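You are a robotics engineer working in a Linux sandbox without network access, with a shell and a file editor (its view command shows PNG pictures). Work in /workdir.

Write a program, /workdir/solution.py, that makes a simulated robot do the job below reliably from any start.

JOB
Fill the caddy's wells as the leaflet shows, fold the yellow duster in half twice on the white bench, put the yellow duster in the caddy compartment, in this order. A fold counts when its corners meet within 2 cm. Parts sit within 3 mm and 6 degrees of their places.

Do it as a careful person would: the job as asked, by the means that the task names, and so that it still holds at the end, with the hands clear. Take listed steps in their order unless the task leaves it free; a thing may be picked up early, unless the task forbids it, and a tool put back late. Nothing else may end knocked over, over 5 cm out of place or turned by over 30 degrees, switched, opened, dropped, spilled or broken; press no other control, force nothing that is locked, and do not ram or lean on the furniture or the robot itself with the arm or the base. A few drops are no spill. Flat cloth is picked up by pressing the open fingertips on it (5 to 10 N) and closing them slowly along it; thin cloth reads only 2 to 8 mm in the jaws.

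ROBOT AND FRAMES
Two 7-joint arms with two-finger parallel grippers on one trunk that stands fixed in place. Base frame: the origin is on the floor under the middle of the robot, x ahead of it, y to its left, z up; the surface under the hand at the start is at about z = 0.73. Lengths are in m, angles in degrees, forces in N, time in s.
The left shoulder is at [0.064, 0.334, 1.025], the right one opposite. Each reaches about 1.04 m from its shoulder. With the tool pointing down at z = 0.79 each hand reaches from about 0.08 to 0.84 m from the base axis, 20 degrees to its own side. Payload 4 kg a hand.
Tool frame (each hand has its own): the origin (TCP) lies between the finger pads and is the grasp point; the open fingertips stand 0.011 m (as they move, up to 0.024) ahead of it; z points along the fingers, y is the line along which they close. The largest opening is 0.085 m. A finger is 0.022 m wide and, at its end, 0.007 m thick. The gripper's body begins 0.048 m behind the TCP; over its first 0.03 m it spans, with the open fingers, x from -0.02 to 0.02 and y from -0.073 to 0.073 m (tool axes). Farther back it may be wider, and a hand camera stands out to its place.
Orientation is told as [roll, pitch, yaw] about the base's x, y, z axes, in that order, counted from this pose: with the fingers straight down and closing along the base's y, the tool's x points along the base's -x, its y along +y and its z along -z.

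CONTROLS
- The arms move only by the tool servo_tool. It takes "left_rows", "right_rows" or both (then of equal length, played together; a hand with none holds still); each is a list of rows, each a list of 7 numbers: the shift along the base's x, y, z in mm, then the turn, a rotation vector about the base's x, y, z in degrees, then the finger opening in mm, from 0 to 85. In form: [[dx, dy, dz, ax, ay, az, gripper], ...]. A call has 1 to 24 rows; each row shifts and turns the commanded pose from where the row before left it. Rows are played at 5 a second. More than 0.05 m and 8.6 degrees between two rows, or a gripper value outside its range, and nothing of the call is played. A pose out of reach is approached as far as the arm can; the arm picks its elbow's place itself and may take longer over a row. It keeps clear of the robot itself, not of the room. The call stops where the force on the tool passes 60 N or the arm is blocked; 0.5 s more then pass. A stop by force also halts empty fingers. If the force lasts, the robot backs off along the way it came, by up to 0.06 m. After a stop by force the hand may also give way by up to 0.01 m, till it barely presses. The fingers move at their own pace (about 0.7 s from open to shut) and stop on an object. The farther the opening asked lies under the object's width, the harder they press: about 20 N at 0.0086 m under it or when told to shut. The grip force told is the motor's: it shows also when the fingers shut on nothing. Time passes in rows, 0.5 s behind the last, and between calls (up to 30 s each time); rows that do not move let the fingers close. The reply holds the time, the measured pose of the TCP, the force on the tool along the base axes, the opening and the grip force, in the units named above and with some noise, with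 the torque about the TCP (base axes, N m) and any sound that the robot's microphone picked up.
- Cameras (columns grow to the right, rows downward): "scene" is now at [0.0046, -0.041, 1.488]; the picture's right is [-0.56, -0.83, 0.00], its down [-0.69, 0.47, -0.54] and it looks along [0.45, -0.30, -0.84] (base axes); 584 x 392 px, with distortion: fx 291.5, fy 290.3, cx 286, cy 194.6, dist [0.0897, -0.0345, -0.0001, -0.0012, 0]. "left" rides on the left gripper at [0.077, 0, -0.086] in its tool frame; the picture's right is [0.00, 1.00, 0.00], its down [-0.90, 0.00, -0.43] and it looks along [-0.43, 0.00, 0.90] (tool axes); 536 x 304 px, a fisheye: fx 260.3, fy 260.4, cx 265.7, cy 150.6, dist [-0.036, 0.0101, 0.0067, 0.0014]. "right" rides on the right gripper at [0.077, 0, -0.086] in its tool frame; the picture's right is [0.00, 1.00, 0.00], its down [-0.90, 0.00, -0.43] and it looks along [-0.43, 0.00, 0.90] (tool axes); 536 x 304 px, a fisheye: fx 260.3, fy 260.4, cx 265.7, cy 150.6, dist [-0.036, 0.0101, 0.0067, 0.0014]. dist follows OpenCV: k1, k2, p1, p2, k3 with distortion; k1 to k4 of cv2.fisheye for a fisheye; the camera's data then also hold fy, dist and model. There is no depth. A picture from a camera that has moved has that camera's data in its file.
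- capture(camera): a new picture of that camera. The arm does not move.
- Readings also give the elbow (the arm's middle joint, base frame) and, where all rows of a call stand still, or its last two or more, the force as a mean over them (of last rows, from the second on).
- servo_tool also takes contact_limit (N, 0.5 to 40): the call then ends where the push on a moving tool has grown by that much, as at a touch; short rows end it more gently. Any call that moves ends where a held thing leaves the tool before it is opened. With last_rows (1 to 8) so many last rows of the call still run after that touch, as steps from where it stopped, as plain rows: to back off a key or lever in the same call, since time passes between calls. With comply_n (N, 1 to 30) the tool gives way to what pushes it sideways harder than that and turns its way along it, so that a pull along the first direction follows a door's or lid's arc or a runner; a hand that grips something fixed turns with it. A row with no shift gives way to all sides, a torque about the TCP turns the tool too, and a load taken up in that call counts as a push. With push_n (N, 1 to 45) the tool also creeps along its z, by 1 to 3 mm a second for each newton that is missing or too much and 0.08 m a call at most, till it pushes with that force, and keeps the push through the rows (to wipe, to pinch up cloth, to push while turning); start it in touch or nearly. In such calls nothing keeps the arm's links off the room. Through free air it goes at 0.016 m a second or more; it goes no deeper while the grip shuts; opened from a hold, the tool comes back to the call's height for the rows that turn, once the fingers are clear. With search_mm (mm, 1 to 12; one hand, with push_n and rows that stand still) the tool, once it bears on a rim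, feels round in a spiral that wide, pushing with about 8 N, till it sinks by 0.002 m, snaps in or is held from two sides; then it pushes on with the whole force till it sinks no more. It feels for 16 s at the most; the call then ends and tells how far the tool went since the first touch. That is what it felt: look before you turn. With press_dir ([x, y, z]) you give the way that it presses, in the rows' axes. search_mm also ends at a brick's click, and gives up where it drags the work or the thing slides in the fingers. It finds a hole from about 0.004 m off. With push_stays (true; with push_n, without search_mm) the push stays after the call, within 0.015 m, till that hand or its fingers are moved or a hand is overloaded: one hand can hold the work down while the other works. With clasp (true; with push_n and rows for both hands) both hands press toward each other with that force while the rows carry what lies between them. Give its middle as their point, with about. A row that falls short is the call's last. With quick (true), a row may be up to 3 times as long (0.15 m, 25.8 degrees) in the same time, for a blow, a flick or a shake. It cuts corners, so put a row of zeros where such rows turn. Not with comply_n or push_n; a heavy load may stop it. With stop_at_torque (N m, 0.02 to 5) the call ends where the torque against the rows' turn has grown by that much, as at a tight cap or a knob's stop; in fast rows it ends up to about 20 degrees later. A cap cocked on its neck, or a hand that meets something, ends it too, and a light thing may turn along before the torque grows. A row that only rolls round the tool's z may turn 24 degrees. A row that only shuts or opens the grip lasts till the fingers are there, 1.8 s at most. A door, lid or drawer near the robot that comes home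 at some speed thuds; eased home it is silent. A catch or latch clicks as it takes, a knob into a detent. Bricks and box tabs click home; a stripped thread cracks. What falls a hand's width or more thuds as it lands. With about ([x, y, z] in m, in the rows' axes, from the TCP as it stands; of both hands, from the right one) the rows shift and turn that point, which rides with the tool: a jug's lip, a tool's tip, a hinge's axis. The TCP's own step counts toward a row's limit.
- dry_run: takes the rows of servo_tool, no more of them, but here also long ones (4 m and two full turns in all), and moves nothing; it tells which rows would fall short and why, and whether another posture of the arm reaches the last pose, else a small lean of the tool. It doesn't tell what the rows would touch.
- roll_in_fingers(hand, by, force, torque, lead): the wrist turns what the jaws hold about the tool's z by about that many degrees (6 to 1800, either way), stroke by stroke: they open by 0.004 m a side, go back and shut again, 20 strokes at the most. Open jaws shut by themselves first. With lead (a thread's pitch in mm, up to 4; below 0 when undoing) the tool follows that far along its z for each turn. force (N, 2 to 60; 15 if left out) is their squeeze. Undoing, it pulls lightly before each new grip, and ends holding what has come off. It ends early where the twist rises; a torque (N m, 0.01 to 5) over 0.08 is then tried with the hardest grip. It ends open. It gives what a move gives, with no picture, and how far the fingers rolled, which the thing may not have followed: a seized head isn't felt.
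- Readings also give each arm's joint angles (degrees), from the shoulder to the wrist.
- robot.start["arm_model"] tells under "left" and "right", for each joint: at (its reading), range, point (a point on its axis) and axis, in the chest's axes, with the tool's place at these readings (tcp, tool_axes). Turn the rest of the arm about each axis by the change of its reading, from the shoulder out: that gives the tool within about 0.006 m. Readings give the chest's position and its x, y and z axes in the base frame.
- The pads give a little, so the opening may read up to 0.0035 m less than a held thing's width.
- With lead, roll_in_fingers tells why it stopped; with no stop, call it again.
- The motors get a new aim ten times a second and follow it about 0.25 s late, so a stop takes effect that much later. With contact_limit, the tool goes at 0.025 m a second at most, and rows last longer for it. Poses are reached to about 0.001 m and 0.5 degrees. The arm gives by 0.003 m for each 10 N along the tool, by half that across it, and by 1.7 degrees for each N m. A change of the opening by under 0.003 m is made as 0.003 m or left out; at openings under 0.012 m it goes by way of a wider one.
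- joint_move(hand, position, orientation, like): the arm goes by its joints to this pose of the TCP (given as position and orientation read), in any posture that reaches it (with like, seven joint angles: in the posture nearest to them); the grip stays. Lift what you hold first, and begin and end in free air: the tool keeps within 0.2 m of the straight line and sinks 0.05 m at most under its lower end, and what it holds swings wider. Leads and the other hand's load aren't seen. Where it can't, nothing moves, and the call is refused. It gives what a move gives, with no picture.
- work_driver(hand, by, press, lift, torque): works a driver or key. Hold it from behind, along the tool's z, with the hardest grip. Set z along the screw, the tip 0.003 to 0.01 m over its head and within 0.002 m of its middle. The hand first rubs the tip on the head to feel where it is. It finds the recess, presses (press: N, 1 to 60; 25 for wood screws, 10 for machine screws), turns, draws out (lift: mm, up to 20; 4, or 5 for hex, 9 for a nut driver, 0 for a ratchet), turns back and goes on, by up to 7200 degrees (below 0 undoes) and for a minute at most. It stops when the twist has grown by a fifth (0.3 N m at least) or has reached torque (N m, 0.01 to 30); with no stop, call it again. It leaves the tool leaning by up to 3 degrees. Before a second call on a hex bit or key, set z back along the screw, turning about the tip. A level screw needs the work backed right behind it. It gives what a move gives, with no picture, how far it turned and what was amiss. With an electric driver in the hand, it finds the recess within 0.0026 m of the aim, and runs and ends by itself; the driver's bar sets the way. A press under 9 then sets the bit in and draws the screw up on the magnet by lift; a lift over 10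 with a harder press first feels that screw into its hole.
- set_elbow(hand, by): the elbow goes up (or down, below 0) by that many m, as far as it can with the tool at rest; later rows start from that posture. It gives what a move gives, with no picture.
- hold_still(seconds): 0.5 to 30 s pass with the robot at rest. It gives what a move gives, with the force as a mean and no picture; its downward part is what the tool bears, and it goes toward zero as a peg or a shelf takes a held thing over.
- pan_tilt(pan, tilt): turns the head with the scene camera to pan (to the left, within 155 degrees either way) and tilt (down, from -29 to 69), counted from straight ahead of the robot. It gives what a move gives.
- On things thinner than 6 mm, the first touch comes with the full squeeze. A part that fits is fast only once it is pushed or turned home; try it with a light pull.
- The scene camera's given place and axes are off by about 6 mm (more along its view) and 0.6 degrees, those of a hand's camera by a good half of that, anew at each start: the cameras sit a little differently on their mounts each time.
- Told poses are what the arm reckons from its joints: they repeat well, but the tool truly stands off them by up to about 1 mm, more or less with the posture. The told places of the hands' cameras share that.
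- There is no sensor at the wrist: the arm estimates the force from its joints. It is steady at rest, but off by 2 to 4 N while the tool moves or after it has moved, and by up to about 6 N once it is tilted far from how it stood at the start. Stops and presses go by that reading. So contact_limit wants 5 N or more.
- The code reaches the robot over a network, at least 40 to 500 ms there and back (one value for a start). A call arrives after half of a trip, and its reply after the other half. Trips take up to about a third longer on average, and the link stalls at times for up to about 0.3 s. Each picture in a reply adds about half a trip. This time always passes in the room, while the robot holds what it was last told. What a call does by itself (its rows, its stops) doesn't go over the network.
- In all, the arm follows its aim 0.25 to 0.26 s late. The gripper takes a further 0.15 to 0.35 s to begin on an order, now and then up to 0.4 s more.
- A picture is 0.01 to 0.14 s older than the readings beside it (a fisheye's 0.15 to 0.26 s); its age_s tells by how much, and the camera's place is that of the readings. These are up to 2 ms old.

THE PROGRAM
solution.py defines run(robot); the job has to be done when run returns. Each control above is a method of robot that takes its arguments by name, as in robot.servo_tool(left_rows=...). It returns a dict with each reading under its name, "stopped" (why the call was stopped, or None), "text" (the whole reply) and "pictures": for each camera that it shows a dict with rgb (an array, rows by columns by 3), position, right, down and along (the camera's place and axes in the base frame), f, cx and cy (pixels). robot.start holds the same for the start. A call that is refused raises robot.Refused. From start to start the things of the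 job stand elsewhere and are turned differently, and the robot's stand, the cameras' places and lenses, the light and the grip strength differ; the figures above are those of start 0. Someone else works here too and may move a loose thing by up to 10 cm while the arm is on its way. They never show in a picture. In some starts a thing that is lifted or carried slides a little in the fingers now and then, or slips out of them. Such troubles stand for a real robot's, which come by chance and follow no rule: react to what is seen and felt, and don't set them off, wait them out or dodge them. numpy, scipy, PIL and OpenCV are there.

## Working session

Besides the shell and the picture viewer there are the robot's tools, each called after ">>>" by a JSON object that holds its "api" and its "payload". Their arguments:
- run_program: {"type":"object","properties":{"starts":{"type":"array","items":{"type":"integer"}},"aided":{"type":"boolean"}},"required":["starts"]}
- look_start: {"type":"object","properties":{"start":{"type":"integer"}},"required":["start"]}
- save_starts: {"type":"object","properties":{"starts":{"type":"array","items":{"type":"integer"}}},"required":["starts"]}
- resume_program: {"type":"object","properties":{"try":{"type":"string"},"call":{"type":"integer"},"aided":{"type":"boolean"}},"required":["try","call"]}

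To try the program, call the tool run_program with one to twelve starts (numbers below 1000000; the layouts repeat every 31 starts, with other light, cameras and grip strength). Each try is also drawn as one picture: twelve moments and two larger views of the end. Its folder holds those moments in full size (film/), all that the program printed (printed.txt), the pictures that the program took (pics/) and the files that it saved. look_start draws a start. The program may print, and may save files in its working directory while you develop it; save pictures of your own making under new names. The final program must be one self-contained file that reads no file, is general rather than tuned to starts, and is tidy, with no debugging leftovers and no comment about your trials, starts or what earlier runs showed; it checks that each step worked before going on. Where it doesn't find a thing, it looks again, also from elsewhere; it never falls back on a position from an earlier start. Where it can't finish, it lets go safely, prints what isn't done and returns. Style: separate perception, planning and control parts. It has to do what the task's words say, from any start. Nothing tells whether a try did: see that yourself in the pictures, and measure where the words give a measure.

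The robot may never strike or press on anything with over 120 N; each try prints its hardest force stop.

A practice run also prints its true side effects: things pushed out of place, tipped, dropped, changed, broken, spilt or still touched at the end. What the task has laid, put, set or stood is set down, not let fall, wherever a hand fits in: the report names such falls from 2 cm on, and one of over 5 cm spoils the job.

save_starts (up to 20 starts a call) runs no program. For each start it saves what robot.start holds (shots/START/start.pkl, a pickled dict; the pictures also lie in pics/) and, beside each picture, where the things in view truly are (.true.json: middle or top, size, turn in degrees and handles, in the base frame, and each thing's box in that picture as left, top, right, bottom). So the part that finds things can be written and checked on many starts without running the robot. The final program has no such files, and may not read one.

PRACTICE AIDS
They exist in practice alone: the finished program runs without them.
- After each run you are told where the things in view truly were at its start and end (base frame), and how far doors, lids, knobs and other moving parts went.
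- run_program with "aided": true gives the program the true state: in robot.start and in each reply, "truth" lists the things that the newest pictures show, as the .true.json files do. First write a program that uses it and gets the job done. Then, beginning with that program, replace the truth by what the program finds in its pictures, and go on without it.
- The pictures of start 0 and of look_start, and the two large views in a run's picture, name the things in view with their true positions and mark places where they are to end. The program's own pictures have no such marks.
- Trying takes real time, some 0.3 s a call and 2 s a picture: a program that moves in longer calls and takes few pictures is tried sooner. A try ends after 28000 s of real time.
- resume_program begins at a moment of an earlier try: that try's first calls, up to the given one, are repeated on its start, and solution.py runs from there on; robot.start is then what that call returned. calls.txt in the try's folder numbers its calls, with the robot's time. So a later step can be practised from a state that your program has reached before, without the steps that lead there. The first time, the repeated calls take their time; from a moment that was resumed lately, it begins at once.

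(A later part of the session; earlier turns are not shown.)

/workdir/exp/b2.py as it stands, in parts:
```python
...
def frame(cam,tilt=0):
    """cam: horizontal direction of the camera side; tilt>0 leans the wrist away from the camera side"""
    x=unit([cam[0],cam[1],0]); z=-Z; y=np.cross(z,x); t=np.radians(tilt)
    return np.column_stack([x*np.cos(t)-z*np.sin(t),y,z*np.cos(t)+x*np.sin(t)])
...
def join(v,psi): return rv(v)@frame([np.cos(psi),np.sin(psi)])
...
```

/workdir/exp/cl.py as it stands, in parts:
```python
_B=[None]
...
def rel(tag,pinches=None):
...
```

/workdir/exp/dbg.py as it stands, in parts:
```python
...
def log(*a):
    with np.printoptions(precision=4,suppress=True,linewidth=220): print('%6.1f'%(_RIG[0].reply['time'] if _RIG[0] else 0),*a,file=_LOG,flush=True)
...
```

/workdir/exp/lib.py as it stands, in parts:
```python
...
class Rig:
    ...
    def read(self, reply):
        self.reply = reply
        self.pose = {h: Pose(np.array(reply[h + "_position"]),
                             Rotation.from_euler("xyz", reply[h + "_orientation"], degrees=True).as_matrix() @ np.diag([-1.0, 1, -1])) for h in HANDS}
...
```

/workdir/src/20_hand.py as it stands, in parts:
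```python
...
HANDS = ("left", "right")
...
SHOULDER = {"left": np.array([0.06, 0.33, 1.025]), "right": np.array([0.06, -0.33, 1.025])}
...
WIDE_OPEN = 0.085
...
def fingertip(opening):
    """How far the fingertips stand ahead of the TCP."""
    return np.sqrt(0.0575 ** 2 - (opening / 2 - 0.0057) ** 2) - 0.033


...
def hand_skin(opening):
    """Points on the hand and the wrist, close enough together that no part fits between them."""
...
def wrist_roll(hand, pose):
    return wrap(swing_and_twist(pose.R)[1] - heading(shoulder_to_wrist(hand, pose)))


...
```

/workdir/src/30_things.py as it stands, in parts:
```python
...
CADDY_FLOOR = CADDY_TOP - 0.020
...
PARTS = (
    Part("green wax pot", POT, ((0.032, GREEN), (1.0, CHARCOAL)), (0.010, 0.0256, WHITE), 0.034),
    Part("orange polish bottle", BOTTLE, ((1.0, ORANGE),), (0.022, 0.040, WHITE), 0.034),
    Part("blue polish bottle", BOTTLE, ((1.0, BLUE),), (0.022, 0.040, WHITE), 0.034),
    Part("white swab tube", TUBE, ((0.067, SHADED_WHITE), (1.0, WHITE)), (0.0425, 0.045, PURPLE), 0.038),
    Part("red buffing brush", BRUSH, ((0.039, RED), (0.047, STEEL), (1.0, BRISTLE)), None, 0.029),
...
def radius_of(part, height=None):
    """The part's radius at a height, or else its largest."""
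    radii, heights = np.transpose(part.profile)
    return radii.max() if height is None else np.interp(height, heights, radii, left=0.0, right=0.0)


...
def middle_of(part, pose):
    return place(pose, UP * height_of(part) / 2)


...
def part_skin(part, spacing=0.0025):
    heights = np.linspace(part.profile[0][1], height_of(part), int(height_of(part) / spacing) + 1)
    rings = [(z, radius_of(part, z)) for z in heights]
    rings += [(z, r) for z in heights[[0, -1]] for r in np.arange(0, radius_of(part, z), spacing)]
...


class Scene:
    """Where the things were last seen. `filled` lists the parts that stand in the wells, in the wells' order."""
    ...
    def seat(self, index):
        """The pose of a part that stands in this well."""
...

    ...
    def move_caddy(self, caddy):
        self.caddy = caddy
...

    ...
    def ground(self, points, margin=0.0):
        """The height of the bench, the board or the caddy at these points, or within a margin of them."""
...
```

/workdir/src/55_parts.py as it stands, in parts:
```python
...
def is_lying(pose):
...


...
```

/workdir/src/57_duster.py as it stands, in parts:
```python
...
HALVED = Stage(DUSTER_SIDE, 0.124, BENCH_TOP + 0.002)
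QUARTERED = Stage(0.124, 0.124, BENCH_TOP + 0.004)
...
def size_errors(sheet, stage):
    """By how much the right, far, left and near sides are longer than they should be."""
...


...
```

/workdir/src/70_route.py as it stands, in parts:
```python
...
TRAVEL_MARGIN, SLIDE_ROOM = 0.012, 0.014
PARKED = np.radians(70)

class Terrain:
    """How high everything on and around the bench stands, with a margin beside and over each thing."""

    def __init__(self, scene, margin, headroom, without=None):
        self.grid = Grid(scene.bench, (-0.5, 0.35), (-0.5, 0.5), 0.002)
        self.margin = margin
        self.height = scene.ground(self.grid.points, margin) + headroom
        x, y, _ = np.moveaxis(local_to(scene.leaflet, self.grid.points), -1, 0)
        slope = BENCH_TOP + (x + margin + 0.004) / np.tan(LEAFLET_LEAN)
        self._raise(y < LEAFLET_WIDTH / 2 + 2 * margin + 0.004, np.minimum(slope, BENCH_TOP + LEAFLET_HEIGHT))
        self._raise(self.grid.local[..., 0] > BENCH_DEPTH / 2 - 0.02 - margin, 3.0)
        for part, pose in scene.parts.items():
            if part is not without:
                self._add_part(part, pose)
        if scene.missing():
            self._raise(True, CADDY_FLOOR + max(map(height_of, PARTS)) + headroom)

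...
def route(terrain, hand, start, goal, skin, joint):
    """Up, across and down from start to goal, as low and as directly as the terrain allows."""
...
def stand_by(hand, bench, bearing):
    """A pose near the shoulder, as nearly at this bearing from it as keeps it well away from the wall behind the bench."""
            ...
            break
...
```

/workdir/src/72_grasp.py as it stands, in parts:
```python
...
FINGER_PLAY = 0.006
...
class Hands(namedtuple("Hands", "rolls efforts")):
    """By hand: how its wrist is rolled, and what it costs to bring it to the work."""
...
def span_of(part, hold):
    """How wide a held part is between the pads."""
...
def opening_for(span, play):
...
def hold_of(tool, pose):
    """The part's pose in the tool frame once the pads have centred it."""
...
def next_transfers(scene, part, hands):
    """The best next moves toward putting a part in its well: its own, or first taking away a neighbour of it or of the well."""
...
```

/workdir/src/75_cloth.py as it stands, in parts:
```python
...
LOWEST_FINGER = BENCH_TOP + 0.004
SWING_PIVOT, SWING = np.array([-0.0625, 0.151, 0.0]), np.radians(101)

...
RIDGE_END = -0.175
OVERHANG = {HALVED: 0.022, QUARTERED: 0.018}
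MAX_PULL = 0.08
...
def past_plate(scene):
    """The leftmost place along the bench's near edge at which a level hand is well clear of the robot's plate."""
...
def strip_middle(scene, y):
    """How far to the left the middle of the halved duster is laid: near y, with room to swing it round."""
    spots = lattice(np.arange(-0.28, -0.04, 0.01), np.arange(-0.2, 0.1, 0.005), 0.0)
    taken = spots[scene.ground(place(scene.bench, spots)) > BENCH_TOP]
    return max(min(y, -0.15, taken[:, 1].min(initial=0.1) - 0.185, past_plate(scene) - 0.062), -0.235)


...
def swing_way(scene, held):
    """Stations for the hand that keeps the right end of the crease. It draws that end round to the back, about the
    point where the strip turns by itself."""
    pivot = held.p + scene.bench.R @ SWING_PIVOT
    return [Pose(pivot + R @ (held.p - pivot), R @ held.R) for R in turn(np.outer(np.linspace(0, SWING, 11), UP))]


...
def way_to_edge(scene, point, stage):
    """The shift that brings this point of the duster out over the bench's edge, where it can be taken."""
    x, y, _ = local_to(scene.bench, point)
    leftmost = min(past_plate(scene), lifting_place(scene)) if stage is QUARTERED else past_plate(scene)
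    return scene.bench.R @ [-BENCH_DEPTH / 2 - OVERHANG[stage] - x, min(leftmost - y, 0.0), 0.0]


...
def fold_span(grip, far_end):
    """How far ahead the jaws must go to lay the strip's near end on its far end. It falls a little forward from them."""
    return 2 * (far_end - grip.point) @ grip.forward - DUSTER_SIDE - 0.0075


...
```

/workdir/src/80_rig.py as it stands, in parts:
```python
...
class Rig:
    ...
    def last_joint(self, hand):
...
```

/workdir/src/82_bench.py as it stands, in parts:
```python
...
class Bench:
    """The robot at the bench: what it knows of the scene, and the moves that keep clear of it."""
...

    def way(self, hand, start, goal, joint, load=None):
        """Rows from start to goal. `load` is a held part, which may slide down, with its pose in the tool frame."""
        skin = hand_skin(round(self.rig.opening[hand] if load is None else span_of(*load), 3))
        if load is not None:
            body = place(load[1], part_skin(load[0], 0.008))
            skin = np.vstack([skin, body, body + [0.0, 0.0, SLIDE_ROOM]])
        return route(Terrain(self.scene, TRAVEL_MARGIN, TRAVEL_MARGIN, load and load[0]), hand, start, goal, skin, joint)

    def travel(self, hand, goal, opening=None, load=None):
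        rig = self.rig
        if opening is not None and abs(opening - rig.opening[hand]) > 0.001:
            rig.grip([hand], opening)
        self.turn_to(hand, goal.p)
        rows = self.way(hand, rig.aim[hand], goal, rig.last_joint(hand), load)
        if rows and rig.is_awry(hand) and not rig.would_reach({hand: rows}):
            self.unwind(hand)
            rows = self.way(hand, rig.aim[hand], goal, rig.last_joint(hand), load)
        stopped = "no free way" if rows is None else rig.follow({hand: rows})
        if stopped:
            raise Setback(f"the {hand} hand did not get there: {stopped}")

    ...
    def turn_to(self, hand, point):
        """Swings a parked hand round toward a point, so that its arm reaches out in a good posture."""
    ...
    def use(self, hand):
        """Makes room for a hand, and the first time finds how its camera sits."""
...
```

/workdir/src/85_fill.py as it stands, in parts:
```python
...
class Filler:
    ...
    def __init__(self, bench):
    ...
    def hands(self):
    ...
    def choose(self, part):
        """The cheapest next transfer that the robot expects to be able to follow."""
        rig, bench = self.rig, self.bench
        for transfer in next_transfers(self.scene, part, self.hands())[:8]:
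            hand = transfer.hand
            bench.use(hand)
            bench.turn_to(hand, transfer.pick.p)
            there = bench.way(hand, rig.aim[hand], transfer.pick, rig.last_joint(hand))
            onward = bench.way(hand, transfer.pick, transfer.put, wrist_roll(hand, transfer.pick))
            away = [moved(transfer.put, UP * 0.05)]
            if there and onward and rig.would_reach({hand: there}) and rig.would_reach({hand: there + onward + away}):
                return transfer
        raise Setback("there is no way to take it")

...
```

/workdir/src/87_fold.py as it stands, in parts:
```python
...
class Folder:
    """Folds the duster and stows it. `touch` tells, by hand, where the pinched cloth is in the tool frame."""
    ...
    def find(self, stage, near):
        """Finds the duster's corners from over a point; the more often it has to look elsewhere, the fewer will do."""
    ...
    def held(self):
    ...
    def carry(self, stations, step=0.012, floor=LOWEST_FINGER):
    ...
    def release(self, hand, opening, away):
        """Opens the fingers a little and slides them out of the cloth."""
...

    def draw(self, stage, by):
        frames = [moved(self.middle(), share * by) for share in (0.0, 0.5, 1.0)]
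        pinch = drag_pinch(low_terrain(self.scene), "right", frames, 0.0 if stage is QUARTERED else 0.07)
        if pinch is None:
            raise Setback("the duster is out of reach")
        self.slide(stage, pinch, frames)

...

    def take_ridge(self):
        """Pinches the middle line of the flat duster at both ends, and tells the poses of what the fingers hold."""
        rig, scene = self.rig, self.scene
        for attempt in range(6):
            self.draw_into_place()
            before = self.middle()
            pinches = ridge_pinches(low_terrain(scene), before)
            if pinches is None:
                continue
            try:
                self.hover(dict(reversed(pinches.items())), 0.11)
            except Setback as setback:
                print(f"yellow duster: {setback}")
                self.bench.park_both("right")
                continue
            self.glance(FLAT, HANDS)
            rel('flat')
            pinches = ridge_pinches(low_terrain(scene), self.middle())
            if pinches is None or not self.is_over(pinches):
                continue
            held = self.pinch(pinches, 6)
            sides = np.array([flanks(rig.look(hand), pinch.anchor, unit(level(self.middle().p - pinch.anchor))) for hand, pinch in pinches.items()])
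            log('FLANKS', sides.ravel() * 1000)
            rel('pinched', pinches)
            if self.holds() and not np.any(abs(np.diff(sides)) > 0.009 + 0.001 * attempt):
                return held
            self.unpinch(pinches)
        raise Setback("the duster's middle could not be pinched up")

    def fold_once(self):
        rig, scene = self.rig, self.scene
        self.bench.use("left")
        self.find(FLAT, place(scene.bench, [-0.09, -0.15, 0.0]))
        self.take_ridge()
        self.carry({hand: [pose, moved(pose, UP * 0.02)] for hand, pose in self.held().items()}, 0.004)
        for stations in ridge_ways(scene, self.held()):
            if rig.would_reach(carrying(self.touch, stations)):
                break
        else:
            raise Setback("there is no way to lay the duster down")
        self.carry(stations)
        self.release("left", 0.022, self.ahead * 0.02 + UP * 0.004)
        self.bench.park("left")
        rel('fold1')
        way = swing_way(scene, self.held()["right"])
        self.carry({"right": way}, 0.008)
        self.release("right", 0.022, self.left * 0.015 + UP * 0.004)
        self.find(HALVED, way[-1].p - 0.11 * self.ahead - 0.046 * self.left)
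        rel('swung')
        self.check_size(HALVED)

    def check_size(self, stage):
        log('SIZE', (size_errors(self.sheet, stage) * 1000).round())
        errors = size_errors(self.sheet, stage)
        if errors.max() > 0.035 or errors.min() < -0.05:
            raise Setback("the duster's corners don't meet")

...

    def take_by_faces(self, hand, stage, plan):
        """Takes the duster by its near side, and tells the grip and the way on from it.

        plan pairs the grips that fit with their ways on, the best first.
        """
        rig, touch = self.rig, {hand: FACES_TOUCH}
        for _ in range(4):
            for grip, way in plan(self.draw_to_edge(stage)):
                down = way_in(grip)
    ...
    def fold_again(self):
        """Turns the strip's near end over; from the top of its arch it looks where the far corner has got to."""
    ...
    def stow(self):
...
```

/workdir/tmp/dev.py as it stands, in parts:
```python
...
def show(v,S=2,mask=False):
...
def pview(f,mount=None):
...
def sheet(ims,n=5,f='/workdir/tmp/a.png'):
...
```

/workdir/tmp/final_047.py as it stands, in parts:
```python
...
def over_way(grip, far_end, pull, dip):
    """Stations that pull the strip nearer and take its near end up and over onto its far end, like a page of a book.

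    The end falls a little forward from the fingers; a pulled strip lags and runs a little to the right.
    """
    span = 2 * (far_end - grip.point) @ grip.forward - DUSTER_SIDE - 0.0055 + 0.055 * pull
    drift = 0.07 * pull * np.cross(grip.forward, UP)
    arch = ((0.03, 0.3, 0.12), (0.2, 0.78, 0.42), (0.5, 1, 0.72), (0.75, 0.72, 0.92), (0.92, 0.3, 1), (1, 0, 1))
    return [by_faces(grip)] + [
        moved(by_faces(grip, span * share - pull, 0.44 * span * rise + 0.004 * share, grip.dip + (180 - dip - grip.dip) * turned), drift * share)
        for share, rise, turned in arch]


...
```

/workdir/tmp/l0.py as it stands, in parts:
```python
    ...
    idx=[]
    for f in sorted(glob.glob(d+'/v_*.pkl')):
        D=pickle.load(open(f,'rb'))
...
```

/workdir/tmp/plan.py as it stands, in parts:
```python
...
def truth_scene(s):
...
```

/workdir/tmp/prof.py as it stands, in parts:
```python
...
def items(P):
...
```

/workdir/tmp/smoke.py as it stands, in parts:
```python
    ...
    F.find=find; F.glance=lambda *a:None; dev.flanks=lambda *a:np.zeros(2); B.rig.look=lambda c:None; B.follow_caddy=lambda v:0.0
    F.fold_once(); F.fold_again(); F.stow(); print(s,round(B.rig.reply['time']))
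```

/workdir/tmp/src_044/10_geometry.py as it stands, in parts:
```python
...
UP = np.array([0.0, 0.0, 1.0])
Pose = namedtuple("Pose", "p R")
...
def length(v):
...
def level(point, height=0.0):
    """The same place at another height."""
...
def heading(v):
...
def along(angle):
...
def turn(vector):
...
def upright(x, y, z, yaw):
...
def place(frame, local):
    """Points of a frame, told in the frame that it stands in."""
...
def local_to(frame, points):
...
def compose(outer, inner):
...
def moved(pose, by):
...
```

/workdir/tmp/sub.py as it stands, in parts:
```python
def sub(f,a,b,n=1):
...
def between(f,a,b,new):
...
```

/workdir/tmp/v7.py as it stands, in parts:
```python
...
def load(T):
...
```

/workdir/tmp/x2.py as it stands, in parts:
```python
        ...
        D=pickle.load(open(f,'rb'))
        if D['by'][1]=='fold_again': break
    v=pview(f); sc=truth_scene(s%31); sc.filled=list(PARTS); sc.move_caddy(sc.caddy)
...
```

```bash
cd /workdir && ls runs/050_start629/film; tail -32 runs/050_start629/calls.txt | cut -c1-150; grep -E "REL" runs/050_start625/log.txt | cut -c1-150; cat > tmp/x3.py <<'E'
from plan import *
ims=[]
for s in (625,647,612,652):
  d=f'runs/050_start{s}'; n=0
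  for f in sorted(glob.glob(d+'/v_*.pkl')):
    D=pickle.load(open(f,'rb'))
    if 'find' in D['by'][:3] and ('fold_again' in D['by'] or 'fold_once' in D['by'] and n or 'take_by_faces' in D['by']) or (n==0 and 'take_ridge' in D['by'][:2]):
        n+=1
        if 'take_ridge' in D['by'][:2] or 'stow' in D['by']: continue
        v=pview(f); im=show(v,1).copy(); cv2.putText(im,'%s %s %.0f'%(d[-3:],v.tag,v.time),(5,15),0,.5,(0,0,255)); ims.append(im)
sheet(ims[:15],3)
E
python3 tmp/x3.py
```

```text
00_0s.png
01_25s.png
02_61s.png
03_91s.png
04_116s.png
05_147s.png
06_204s.png
07_252s.png
08_314s.png
09_389s.png
10_538s.png
11_622s.png
360 553.0 s servo_tool
361 555.0 s servo_tool
362 557.2 s servo_tool
363 559.3 s servo_tool
364 561.1 s hold_still
365 562.3 s hold_still
366 562.5 s capture
367 562.9 s capture
368 565.2 s servo_tool
369 565.5 s dry_run
370 571.0 s servo_tool
371 576.5 s servo_tool
372 577.5 s servo_tool
373 578.8 s servo_tool
374 580.3 s servo_tool
375 581.8 s servo_tool
376 585.6 s servo_tool
377 592.0 s joint_move
378 593.2 s hold_still
379 593.4 s capture
380 599.1 s servo_tool
381 603.3 s servo_tool
382 605.0 s servo_tool
383 606.3 s servo_tool
384 607.8 s servo_tool
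385 609.8 s servo_tool
386 613.2 s servo_tool
387 614.4 s hold_still
388 614.7 s capture
389 619.1 s servo_tool
390 620.9 s joint_move
391 622.2 s hold_still
 634.2 REL dragged (-273 -49 1) (-277 -299 1) (-25 -306 1) (-20 -57 1) max 356 top 1 
 653.5 REL flat (-273 -49 1) (-277 -299 1) (-25 -306 1) (-20 -57 1) max 356 top 1 
 674.0 REL pinched (-255 -50 1) (-260 -300 1) (-40 -305 1) (-40 -56 1) max 333 top 16 [105, 110, 111, 108]
 702.8 REL fold1 (-287 -112 1) (-280 -361 2) (-264 -363 1) (-279 -114 1) max 252 top 21 gap 15
 728.3 REL swung (-315 -223 1) (-66 -199 2) (-66 -186 1) (-313 -216 0) max 252 top 22 gap 12
 761.4 REL dragged (-319 -225 -2) (-71 -203 2) (-70 -189 1) (-318 -216 -2) max 251 top 15 
 778.9 REL low (-319 -225 -2) (-71 -203 2) (-70 -189 1) (-318 -216 -2) max 251 top 15 
 787.5 REL clamped (-320 -224 2) (-71 -203 2) (-70 -189 1) (-318 -216 2) max 252 top 15 
 796.4 REL arch (-277 -224 116) (-151 -213 2) (-150 -199 1) (-322 -184 97) max 197 top 116 
 802.5 REL laid2 (-149 -216 21) (-147 -213 1) (-148 -199 1) (-158 -209 24) max 27 top 28 
 813.7 REL fold2 (-144 -218 1) (-146 -213 1) (-147 -200 1) (-151 -213 3) max 18 top 19 
 846.4 REL twisted (-319 -83 1) (-317 -88 0) (-316 -102 0) (-313 -88 2) max 19 top 13 
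 860.6 REL low (-319 -83 1) (-317 -88 0) (-316 -102 0) (-313 -88 2) max 19 top 13 
 869.5 REL clamped (-318 -83 10) (-315 -89 8) (-313 -102 7) (-312 -89 9) max 19 top 15 
 875.3 REL hang3 (-219 -81 155) (-225 -85 151) (-225 -98 153) (-220 -86 150) max 19 top 155 
 892.6 REL laid (-208 110 37) (-206 105 33) (-206 92 35) (-204 104 35) max 19 top 37 
 905.1 REL end (-224 105 16) (-220 99 16) (-220 89 16) (-213 102 18) max 17 top 37 
```

View /workdir/tmp/a.png

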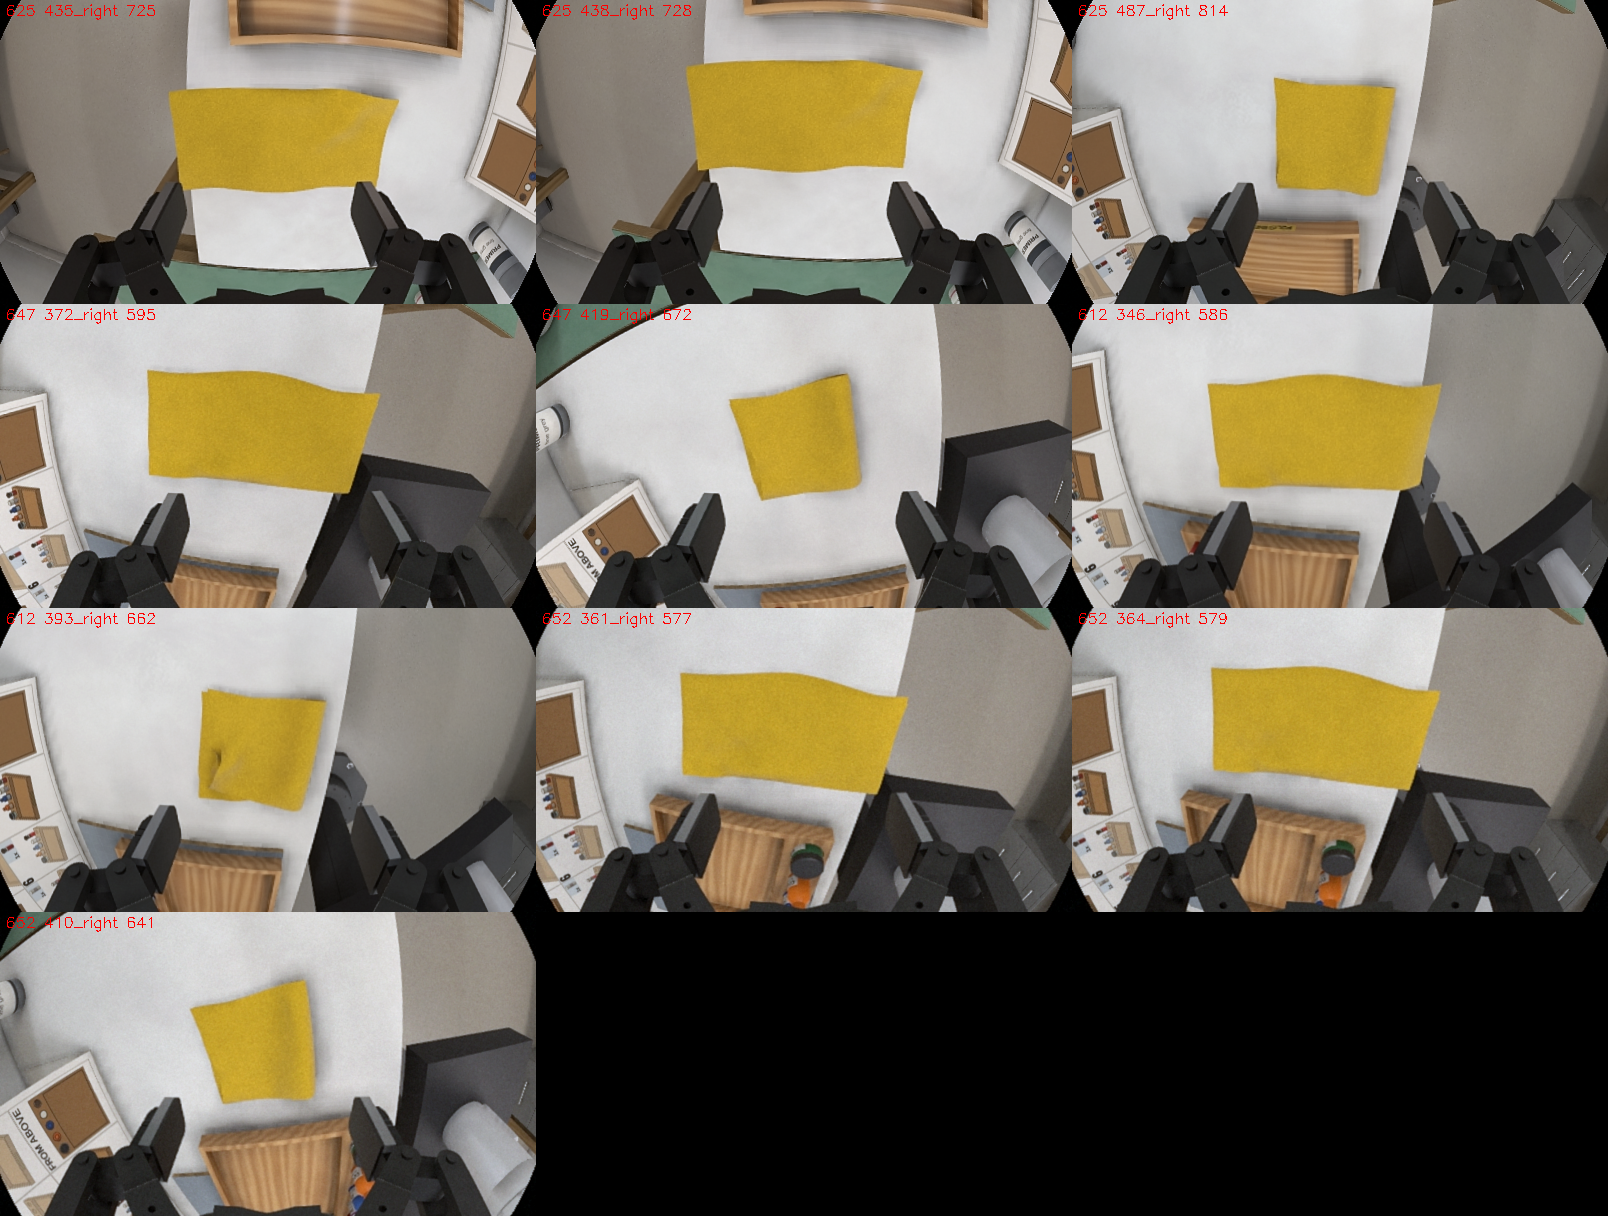

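```bash
cd /workdir && ls -t exp | head -12; for f in $(ls -t exp/*.py | head -8); do if grep -q run2 $f; then echo "== $f"; head -40 $f; fi; done | head -90; cat src/80_rig.py; grep -h CORNER runs/050*/log.txt
```

```text
f1.py
dbg.py
g1.py
f2.py
r1.py
c1.py
w2.py
w1.py
cl.py
p1.py
m1.py
s1.py
== exp/dbg.py
import os as _os, pickle as _pk, time as _time, traceback as _tb
START=int(_os.getcwd().split('start')[-1].split('_')[0]) if 'start' in _os.getcwd() else 0
_LOG=open('log.txt','w'); _RIG=[None]; TRUTH={}
def log(*a):
    with np.printoptions(precision=4,suppress=True,linewidth=220): print('%6.1f'%(_RIG[0].reply['time'] if _RIG[0] else 0),*a,file=_LOG,flush=True)
class _Spy:
    def __init__(s,r): s._r=r; s.n=0; s.last=r.start; s._t(r.start)
    def _t(s,o): TRUTH.update({t['name']:t for t in o.get('truth',[])})
    def __getattr__(s,k):
        f=getattr(s._r,k)
        if k in('start','Refused'): return f
        def call(**a):
            s.n+=1; o=f(**a); s.last=o; s._t(o)
            if o.get('stopped'): log('STOP',s.n,k,o['stopped'][:110])
            if k=='dry_run' and any('would fall short' in x for x in o): log('DRY',s.n,o['text'][:260].replace('\n',' '))
            if 'sound' in o['text'].lower() or 'thud' in o['text'].lower(): log('SOUND',s.n,[l for l in o['text'].split('\n') if 'sound' in l.lower() or 'thud' in l.lower()])
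            return o
        return call
_init=Rig.__init__
def _init2(s,r): _init(s,r); _RIG[0]=s
Rig.__init__=_init2
_view=Rig.view_of
def _view2(s,camera,picture):
    v=_view(s,camera,picture); v.tag='%03d_%s'%(s.robot.n,camera)
    import inspect
    _pk.dump(dict(pic={k:x for k,x in picture.items()},tool=None if v.tool is None else tuple(v.tool),opening=v.opening,mount=s.mount.get(camera),truth=s.robot.last.get('truth'),time=s.reply['time'],
                  by=[f.function for f in inspect.stack()[1:6]]),open('v_'+v.tag+'.pkl','wb'))
    return v
Rig.view_of=_view2
_play=Rig.play
def _play2(s,tracks,**o):
    r=_play(s,tracks,**o)
    if r and 'fell short' in r: log('SHORT',s.robot.n,[(h,s.pose[h].p,tracks[h][-1][0].p,np.round(s.reply[h+'_joint angles'])) for h in tracks],s.reply['text'][:200].replace('\n',' '))
    return r
Rig.play=_play2
_run=globals().get('run')
def run(robot):
    try: (globals().get('run2') or _run)(_Spy(robot))
    except Exception: log('EXC',_tb.format_exc()[-700:].replace('\n',' | '))
    log('END cpu',round(_time.process_time()))
== exp/g1.py
_nt=next_transfers; _ST={}
def next_transfers(scene,part,hands):
    pose=scene.parts[part]; C=Clearance(scene,part); force=START>=500 and (is_lying(pose) or part is PARTS[(0,4)[START%2]])
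    if force and not is_lying(pose) and _ST.get(part,0)==0 and length(pose.p-place(scene.caddy,[-.025,0,0]))>0.04:
        spot=level(place(scene.caddy,[-.025,0,0]),CADDY_FLOOR); out=[]
        def target(hold):
            t=hold_tilt(hold)
            for a in HEADINGS[::2]:
                R=tool_frame(along(a),t-np.sign(t)*90); yield 0,Pose(spot+UP*radius_of(part)-R@middle_of(part,hold),R)
        for g in list(picks(scene,part,pose))[-2:]:
            for h in HANDS:
                hold=hold_of(g[0],pose); c,pick=min(((C.cost(h,t,hold,FINGER_PLAY)+hands.cost(h,t),t) for t in g),key=lambda o:o[0]); e,put=best_put(C,target,h,hold,wrist_roll(h,pick))
                if np.isfinite(c+e): out.append(Transfer(c+e,part,False,h,pick,put))
        if out: log('FORCE LAY'); return sorted(out,key=lambda t:t.cost)
    if force and is_lying(pose) and _ST.get(part,0)==0:
        out=transfers(C,list(end_picks(scene,part,pose)),False,hands)
        if out: log('FORCE ENDS'); return sorted(out,key=lambda t:t.cost)
    return _nt(scene,part,hands)
_sd=Filler.set_down
def _sd2(F,put):
    if by_ends(F.hold): _ST[F.part]=1; log('ENDS width',F.rig.width(F.hand),F.span)
    _sd(F,put)
Filler.set_down=_sd2
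def run2(robot):
    B=Bench(robot); B.find_scene(); F=Filler(B); F.face_label=lambda p:True; F.fill_all(); F.check_all(); print('Filled')
== exp/f2.py
def run2(robot):
    B=Bench(robot); B.find_scene(); F=Filler(B); F.fill_all(); F.check_all(); print('Filled')
== exp/r1.py
def run2(robot):
    import json
    q=json.load(open('/workdir/tmp/queue.json')); v=q.pop(0); json.dump(q,open('/workdir/tmp/queue.json','w'))
    rig=Rig(robot); hand='right'; rig.opening[hand]=0.0
    R=rig.pose[hand].R; f=unit(level(np.cross(UP,R[:,0]))); f*=np.sign(f@[1,1,0]); ask=v.get('ask',22)
    f=unit(level(R[:,1])); f*=np.sign(f@[1,1,0])
    def cor():
        o=robot.capture(camera='right'); rig.view_of('right',o['pictures']['right']); d={t['name']:t for t in o['truth']}['yellow duster']
        return np.array(d['own_corners'])@np.column_stack([f,np.cross(UP,f),UP])*1000,d['top_z']*1000-730
    a,_=cor(); w=v['w']
    rise=max(lowest(rig.aim[hand],0.003)-lowest(rig.aim[hand],w),0.0)
    rig.play({hand:[(moved(rig.aim[hand],UP*rise),w)]*3})
    for dx,dz in v['way']: rig.shift([hand],f*dx+UP*dz,0.008)
    rig.move({hand: leaned_into_reach(hand, rig.aim[hand].p + UP * 0.08, rig.aim[hand].R)}, 0.02); rig.grip([hand],0.085); rig.rest()
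    b,top=cor(); up=a[:,2]>740
    print(v,'shift',(b-a)[up,0].round(),'over',(b[up].mean(0)-b[~up].mean(0)).round(),'max',np.linalg.norm(b[:,None]-b[None],axis=2).max().round(),'top',round(top))
== exp/c1.py
def run2(robot):
    B=truth_bench(robot); F=Folder(B)
# --------------------------------------------------------------------------------------
# Control: the arms and their cameras
# --------------------------------------------------------------------------------------

MOST_ROWS = 24
DOWN = [0.0, 0.0, -1.0]
TOOL_AT_ZERO = [-1.0, 1.0, -1.0]


class Setback(Exception):
    """A step did not work; the message tells which."""


class Rig:
    """Both arms, with what they read and what they were last told."""

    def __init__(self, robot):
        self.robot = robot
        self._read(robot.start)
        self.aim = dict(self.pose)
        self.opening = {hand: min(self.width(hand), WIDE_OPEN) for hand in HANDS}
        self.mount = {hand: np.zeros(6) for hand in HANDS}
        self.at_rest = True

    def _read(self, reply):
        self.reply = reply
        self.pose = {hand: Pose(np.array(reply[hand + "_position"]),
                                Rotation.from_euler("xyz", reply[hand + "_orientation"], degrees=True).as_matrix()
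                                * TOOL_AT_ZERO) for hand in HANDS}

    def _act(self, reply):
        self._read(reply)
        self.at_rest = False

    def width(self, hand):
        return self.reply[hand + "_gripper_width"]

    def last_joint(self, hand):
        return np.radians(self.reply[hand + "_joint angles"][6]) * -SIDE[hand]

    def wait(self, seconds=0.5):
        self._read(self.robot.hold_still(seconds=seconds))

    def turn_head(self, pan, tilt):
        self._read(self.robot.pan_tilt(pan=pan, tilt=tilt))
        self.wait()

    def rest(self):
        """Waits until neither the arms nor the fingers move."""
        for _ in range(6):
            if self.at_rest:
                break
            before = {hand: (self.pose[hand], self.width(hand)) for hand in HANDS}
            self.wait()
            self.at_rest = all(length(self.pose[hand].p - pose.p) < 0.0008 and abs(self.width(hand) - width) < 0.0005
                               and length(turn_vector(self.pose[hand].R @ pose.R.T)) < 0.006
                               for hand, (pose, width) in before.items())

    def settle(self, *hands):
        """In free air: takes the poses reached as the ones to go on from."""
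        self.rest()
        self.aim.update({hand: self.pose[hand] for hand in hands})

    def view_of(self, camera, picture):
        if camera not in HANDS:
            return View(picture)
        return View(picture, self.pose[camera], self.width(camera), self.mount[camera])

    def look(self, camera):
        self.rest()
        return self.view_of(camera, self.robot.capture(camera=camera)["pictures"][camera])

    def _rows(self, hand, track):
        lasts = [self.aim[hand]] + [pose for pose, _ in track]
        return [np.r_[(pose.p - last.p) * 1000, np.degrees(turn_vector(pose.R @ last.R.T)), opening * 1000].tolist()
                for last, (pose, opening) in zip(lasts, track)]

    def _astray(self, hands):
        return any(length(self.pose[hand].p - self.aim[hand].p) > 0.009
                   or length(turn_vector(self.pose[hand].R @ self.aim[hand].R.T)) > 0.08 for hand in hands)

    def play(self, tracks, **options):
        """Plays lists of (pose, opening) by hand, and tells why they were stopped, if they were."""
        tracks = playable(self.aim, tracks)
        for first in range(0, max(map(len, tracks.values())), MOST_ROWS):
            piece = {hand: track[first:first + MOST_ROWS] for hand, track in tracks.items()}
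            self._act(self.robot.servo_tool(**{hand + "_rows": self._rows(hand, piece[hand]) for hand in piece}, **options))
            for hand in piece:
                self.aim[hand], self.opening[hand] = piece[hand][-1]
            stopped = self.reply["stopped"]
            if not stopped and "push_n" not in options and self._astray(tracks):
                self.rest()
                stopped = "the arm fell short" if self._astray(tracks) else None
            if stopped:
                self.aim.update({hand: self.pose[hand] for hand in tracks})
                return stopped
        return None

    def follow(self, ways, opening=None, **options):
        """Plays lists of poses by hand, with one more row at the end for the arm to catch up."""
        return self.play({hand: [(pose, self.opening[hand] if opening is None else opening) for pose in way + way[-1:]]
                          for hand, way in ways.items()}, **options)

    def move(self, goals, step=ROW_SHIFT, opening=None, **options):
        """Straight to nearby poses."""
        return self.follow({hand: in_rows([self.aim[hand], goal], step) for hand, goal in goals.items()}, opening, **options)

    def shift(self, hands, by, step=ROW_SHIFT, **options):
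        return self.move({hand: moved(self.aim[hand], by) for hand in hands}, step, **options)

    def grip(self, hands, opening, rows=2, **options):
        return self.play({hand: [(self.aim[hand], opening)] * rows for hand in hands}, **options)

    def press(self, hands, force, rows=2, **options):
        """Creeps straight down until the tools push with this force, and goes on from where they end."""
        self.play({hand: [(self.aim[hand], self.opening[hand])] * rows for hand in hands}, push_n=force, press_dir=DOWN, **options)
        self.aim.update({hand: self.pose[hand] for hand in hands})

    def is_awry(self, hand):
        """Whether the arm has worked itself into a posture with the elbow out or the wrist bent backward."""
        joints = self.reply[hand + "_joint angles"]
        return abs(joints[2]) > 35 or abs(joints[4]) > 45 or joints[5] < 0

    def swing_to(self, hand, pose):
        """In free air: goes by the joints to a pose, with the elbow up. Tells whether the robot would."""
        bearing, roll = -SIDE[hand] * np.degrees([heading(shoulder_to_wrist(hand, pose)), wrist_roll(hand, pose)])
        angles = Rotation.from_matrix(pose.R * TOOL_AT_ZERO).as_euler("xyz", degrees=True)
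        log('SWING', hand, np.round(self.reply[hand + '_joint angles']))
        try:
            self._act(self.robot.joint_move(hand=hand, position=pose.p.tolist(), orientation=angles.tolist(),
                                            like=[bearing, 25.0, 0.0, 100.0, 0.0, 55.0, roll]))
        except self.robot.Refused:
            log('REFUSED', _tb.format_exc()[-200:].replace('\n', ' | '))
            return False
        self.settle(hand)
        log('SWUNG', hand, np.round(self.reply[hand + "_joint angles"]))
        return True

    def rearrange(self, hand):
        """In free air: brings an arm that is awry back to having its elbow up."""
        if self.is_awry(hand) and not self.swing_to(hand, self.aim[hand]):
            self._act(self.robot.set_elbow(hand=hand, by=0.4))
            self.settle(hand)

    def corrected(self, hand, goal):
        """The aim for a nearby pose, allowing for what the arm at rest now misses its aim by."""
        aim, pose = self.aim[hand], self.pose[hand]
        return Pose(goal.p + aim.p - pose.p, goal.R @ pose.R.T @ aim.R)

    def would_reach(self, ways):
        """Whether the robot expects to follow these lists of poses from where it stands."""
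        count = max(map(len, ways.values()))
        picks = np.unique(np.linspace(0, count - 1, MOST_ROWS).round().astype(int))
        rows = {hand + "_rows": self._rows(hand, [(way[min(k, len(way) - 1)], self.opening[hand]) for k in picks])
                for hand, way in ways.items()}
        return not any("would fall short" in key for key in self.robot.dry_run(**rows))
 645.5 CORNER (-146 -141) (-147 -155) [ -1.1177 -14.178    0.    ]
 796.4 CORNER (-149 -213) (-151 -212) [-2.2229  0.5872  0.    ]
 559.9 CORNER (-144 -138) (-148 -139) [-4.5489 -1.6735  0.    ]
 614.8 CORNER (-150 -152) (-152 -153) [-2.2407 -0.9114  0.    ]
 583.1 CORNER (-145 -147) (-145 -147) [0. 0. 0.]
 637.4 CORNER (-144 -136) (-144 -137) [-0.4363 -0.983   0.    ]
 669.5 CORNER (-148 -139) (-153 -140) [-4.6085 -0.5365  0.    ]
 788.3 CORNER (-144 -138) (-149 -137) [-5.2849  0.3015  0.    ]
 654.7 CORNER (-72 -242) (-71 -243) [ 0.823 -0.532  0.   ]
 626.5 CORNER (-70 -195) (-69 -195) [ 0.5422 -0.6282  0.    ]
```

```bash
cd /workdir && cat exp/c1.py; cat > tmp/e.py <<'E'
from sub import *
f='src/70_route.py'
sub(f,"PARKED = np","# How far from the wall behind the bench the hand is planned to work, and how near it may pass.\nWALL_ROOM, WALL_PASS = 0.03, 0.024\nPARKED = np")
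sub(f,"def __init__(self, scene, margin, headroom, without=None):","def __init__(self, scene, margin, headroom, without=None, wall=WALL_ROOM):")
sub(f,"BENCH_DEPTH / 2 - 0.02 - margin, 3.0","BENCH_DEPTH / 2 - wall, 3.0")
f='src/82_bench.py'
between(f,"    def way(self","    def travel(",'''    def way(self, hand, start, goal, joint, opening, load=None):
        """Rows from start to goal. `load` is a held part, which may slide down, with its pose in the tool frame."""
        skin = hand_skin(round(opening if load is None else span_of(*load), 3))
        if load is not None:
            body = place(load[1], part_skin(load[0], 0.008))
            skin = np.vstack([skin, body, body + [0.0, 0.0, SLIDE_ROOM]])
        return route(Terrain(self.scene, TRAVEL_MARGIN, TRAVEL_MARGIN, load and load[0], WALL_PASS), hand, start, goal, skin, joint)

''')
s=open(f).read().replace("goal, rig.last_joint(hand), load)","goal, rig.last_joint(hand), rig.opening[hand], load)"); open(f,'w').write(s)
f='src/85_fill.py'
between(f,"        for transfer in next_transfers(","            away = [",'''        for transfer in next_transfers(self.scene, part, self.hands())[:16]:
            hand, load = transfer.hand, (transfer.part, hold_of(transfer.pick, self.scene.parts[transfer.part]))
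            opening = opening_for(span_of(*load), FINGER_PLAY)
            bench.use(hand)
            bench.turn_to(hand, transfer.pick.p)
            there = bench.way(hand, rig.aim[hand], transfer.pick, rig.last_joint(hand), opening)
            onward = bench.way(hand, transfer.pick, transfer.put, wrist_roll(hand, transfer.pick), opening, load)
''')
f='src/75_cloth.py'
sub(f,"DUSTER_SIDE - 0.0075","DUSTER_SIDE - 0.0055")
sub(f,"OVERHANG = {HALVED: 0.022, QUARTERED: 0.018}","OVERHANG = 0.022")
sub(f,"OVERHANG[stage]","OVERHANG")
sub(f,"np.array([-0.0625, 0.151, 0.0])","np.array([-0.035, 0.151, 0.0])")
sub(f,"min(y, -0.15, taken[:, 1].min(initial=0.1) - 0.185, past_plate(scene) - 0.062)","min(y, -0.125, taken[:, 1].min(initial=0.1) - 0.185, past_plate(scene) - 0.035)")
sub(f,'''It draws that end round to the back, about the
    point where the strip turns by itself."""''','''It draws that end round to the back, about a
    point near the crease, so that the strip is kept taut as it turns."""''')
f='src/87_fold.py'
sub(f,'''    def draw(self, stage, by):
''','''    def draw(self, stage, by, lead=0.07):
        """Slides the duster along, with the fingertips this far ahead of its middle unless it is folded small."""
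''')
sub(f,"0.0 if stage is QUARTERED else 0.07)","0.0 if stage is QUARTERED else lead)")
sub(f,'''        rel('swung')
''','''        rel('swung')
        self.smooth_strip()
''')
sub(f,'''    def check_size(self, stage):''','''    def smooth_strip(self):
        """Draws the halved duster on by its far end if a pleat shortens it."""
        for _ in range(2):
            if size_errors(self.sheet, HALVED)[::2].min() < -0.025:
                self.draw(HALVED, 0.05 * self.ahead, 0.09)

    def check_size(self, stage):''')
sub(f,"errors.max() > 0.035 or errors.min() < -0.05","errors.max() > 0.028 or errors.min() < -0.04")
E
PYTHONPATH=tmp python3 tmp/e.py; grep -n "def between" -A6 tmp/sub.py; sed -n '/def way/,/def unwind/p' src/82_bench.py; sed -n '/def choose/,/def carry_out/p' src/85_fill.py
cat > tmp/mk.py <<'E'
from plan import *
sc=truth_scene(9); sc.filled=list(PARTS); sc.move_caddy(sc.caddy)
D=pickle.load(open('runs/050_start629/v_379_right.pkl','rb'))
pickle.dump(dict(bench=tuple(sc.bench),caddy=tuple(sc.caddy),leaflet=tuple(sc.leaflet),board=tuple(sc.board),mount=D['mount']),open('tmp/s629.pkl','wb'))
E
python3 tmp/mk.py; cat > exp/s2.py <<'E'
def run2(robot):
    import json
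    global SWING_PIVOT
    q=json.load(open('/workdir/tmp/queue.json')); v=q.pop(0); json.dump(q,open('/workdir/tmp/queue.json','w')); print(v)
    d=_pk.load(open('/workdir/tmp/s629.pkl','rb')); B=Bench(robot); _B[0]=B; S=B.scene=Scene(Pose(*d['bench']),Pose(*d['caddy']),Pose(*d['leaflet'])); S.board=Pose(*d['board'])
    S.filled=list(PARTS); S.move_caddy(S.caddy); B.calibrated=set(HANDS); B.parked={'left'}; B.hand='right'; B.rig.mount['right']=d['mount']; B.rig.opening['right']=0.0
    F=Folder(B); F.touch={'right':np.array([-0.011,0,fingertip(0.012)-0.001])}; SWING_PIVOT=np.array([v['px'],0.151,0])
    way=swing_way(S,F.held()['right']); F.carry({'right':way},0.008); F.release('right',0.022,F.left*0.015+UP*0.004)
    F.find(HALVED,way[-1].p-0.11*F.ahead-0.046*F.left); rel('swung'); log('SIZE',size_errors(F.sheet,HALVED)*1000)
    F.smooth_strip(); F.check_size(HALVED)
    if v.get('on'): F.fold_again(); F.stow()
    print(''.join(l for l in open('log.txt') if 'REL' in l or 'SIZE' in l))
E
echo '[{"px":-0.0625,"on":1},{"px":-0.035,"on":1}]' > tmp/queue.json; ./build.sh exp/dbg.py exp/cl.py exp/s2.py
```

```text
def run2(robot):
    B=truth_bench(robot); F=Folder(B)
    F.fold_once(); F.fold_again(); F.stow(); log('DONE')
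4:def between(f,a,b,new):
5-    f='/workdir/src/'+f if '/' not in f else f
6-    s=open(f).read(); i=s.index(a); j=len(s) if b is None else s.index(b,i); open(f,'w').write(s[:i]+new+s[j:])
    def way(self, hand, start, goal, joint, opening, load=None):
        """Rows from start to goal. `load` is a held part, which may slide down, with its pose in the tool frame."""
        skin = hand_skin(round(opening if load is None else span_of(*load), 3))
        if load is not None:
            body = place(load[1], part_skin(load[0], 0.008))
            skin = np.vstack([skin, body, body + [0.0, 0.0, SLIDE_ROOM]])
        return route(Terrain(self.scene, TRAVEL_MARGIN, TRAVEL_MARGIN, load and load[0], WALL_PASS), hand, start, goal, skin, joint)

    def travel(self, hand, goal, opening=None, load=None):
        rig = self.rig
        if opening is not None and abs(opening - rig.opening[hand]) > 0.001:
            rig.grip([hand], opening)
        self.turn_to(hand, goal.p)
        rows = self.way(hand, rig.aim[hand], goal, rig.last_joint(hand), rig.opening[hand], load)
        if rows and rig.is_awry(hand) and not rig.would_reach({hand: rows}):
            self.unwind(hand)
            rows = self.way(hand, rig.aim[hand], goal, rig.last_joint(hand), rig.opening[hand], load)
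        stopped = "no free way" if rows is None else rig.follow({hand: rows})
        if stopped:
            raise Setback(f"the {hand} hand did not get there: {stopped}")

    def unwind(self, hand):
    def choose(self, part):
        """The cheapest next transfer that the robot expects to be able to follow."""
        rig, bench = self.rig, self.bench
        for transfer in next_transfers(self.scene, part, self.hands())[:16]:
            hand, load = transfer.hand, (transfer.part, hold_of(transfer.pick, self.scene.parts[transfer.part]))
            opening = opening_for(span_of(*load), FINGER_PLAY)
            bench.use(hand)
            bench.turn_to(hand, transfer.pick.p)
            there = bench.way(hand, rig.aim[hand], transfer.pick, rig.last_joint(hand), opening)
            onward = bench.way(hand, transfer.pick, transfer.put, wrist_roll(hand, transfer.pick), opening, load)
            away = [moved(transfer.put, UP * 0.05)]
            if there and onward and rig.would_reach({hand: there}) and rig.would_reach({hand: there + onward + away}):
                return transfer
        raise Setback("there is no way to take it")

    def carry_out(self, transfer):
2886 solution.py
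```

```bash
cd /workdir && cat > tmp/mc.py <<'E'
# planning Monte-Carlo with routes: perturbed estimates, and optionally one part moved by up to 10 cm
from plan import *
class R: opening={h:WIDE_OPEN for h in HANDS}
def trial(s,seed,move):
    rng=np.random.default_rng(seed*100+s); sc=truth_scene(s); B=Bench.__new__(Bench); B.scene=sc
    jit=lambda P,a,b:Pose(P.p+level(rng.normal(0,a,3)),turn(UP*rng.normal(0,b))@P.R)
    sc.bench=jit(sc.bench,.002,.004); sc.leaflet=jit(sc.leaflet,.002,.008); sc.caddy=jit(sc.caddy,.0005,.002)
    for p in PARTS: sc.parts[p]=moved(sc.parts[p],level(rng.normal(0,.001,3)))
    note=''
    if move:
      for p in rng.choice(5,2,replace=False):
        p=PARTS[p]
        if sc.parts[p].R[2,2]<.99: continue
        for _ in range(100):
            q=sc.parts[p].p+along(rng.uniform(0,7))*rng.uniform(.03,.1); x,y,_=local_to(sc.bench,q); lx,ly,_=local_to(sc.leaflet,q); r=radius_of(p)
            g=sc.ground(q)
            if abs(x)<.26 and abs(y)<.35 and g<CADDY_FLOOR-.001 and sc.ground(q,r+.005)==g and (lx<-r-.01 or ly>.21+r+.01) and all(length(level(q-middle_of(o,P)))>r+radius_of(o)+.012+.03*is_lying(P) for o,P in sc.parts.items() if o is not p):
                sc.parts[p]=upright(*q[:2],g,0); note+=' %s(%d %d)'%(p.name[0],x*1000,y*1000); break
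    at={h:stand_by(h,sc.bench,heading(sc.caddy.p-SHOULDER[h])) for h in HANDS}; hc={h:0 for h in HANDS}; o=[]
    for k,p in enumerate(PARTS):
        for n in range(8):
            T=next_transfers(sc,p,Hands({h:wrist_roll(h,at[h]) for h in HANDS},hc))[:16]
            for i,t in enumerate(T):
                h=t.hand; hold=hold_of(t.pick,sc.parts[t.part]); op=opening_for(span_of(t.part,hold),FINGER_PLAY)
                if B.way(h,at[h],t.pick,wrist_roll(h,at[h]),op) and B.way(h,t.pick,t.put,wrist_roll(h,t.pick),op,(t.part,hold)): break
            else: o.append('NONE%d %s'%(len(T),p.name[0])); return note+' '+' | '.join(o)
            o.append('%s%s%s %.0f%s'%(t.part.name[0],'W' if t.to_well else 'C',h[0],t.cost,' SKIP%d'%i if i else ''))
            hc={x:1.0*(x!=h) for x in HANDS}; at[h]=moved(t.put,UP*.065); sc.parts[t.part]=compose(t.put,hold)
            if t.to_well: break
        else: o.append('LOOP')
        sc.filled.append(p); sc.parts[p]=sc.seat(k)
    return note+' '+' | '.join(o)
a=sys.argv[1:]
for seed in range(int(a[0]),int(a[1])):
    for s in (map(int,a[3:]) if a[3:] else range(31)): print(seed,s,trial(s,seed,int(a[2])),flush=True)
E
(nohup python3 tmp/mc.py 0 3 0 > tmp/mc0.txt 2>&1 &) ; (nohup python3 tmp/mc.py 10 14 1 > tmp/mc1.txt 2>&1 &); sleep 20; cat tmp/mc0.txt tmp/mc1.txt
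```

```text
0 0  gWr 0 | oWr 1 | bWr 0 | wWr 0 | rWr 0
0 1  gWr 1 | oWl 2 | bWl 0 | wWl 0 | rWl 0
0 2  gWl 0 | oWl 0 | bWl 0 | wWl 0 | rWl 0
10 0  o(178 271) b(-33 7) gWr 0 | oWl 6 | bWr 1 | wWr 0 | rWr 0
10 1  g(23 56) b(158 300) gWr 1 | oWl 2 | bWl 0 | wWl 0 | rWl 0
10 2  w(186 297) o(42 -51) gWl 0 | oWl 1 | bWl 0 | wWl 1 | rWl 0
```

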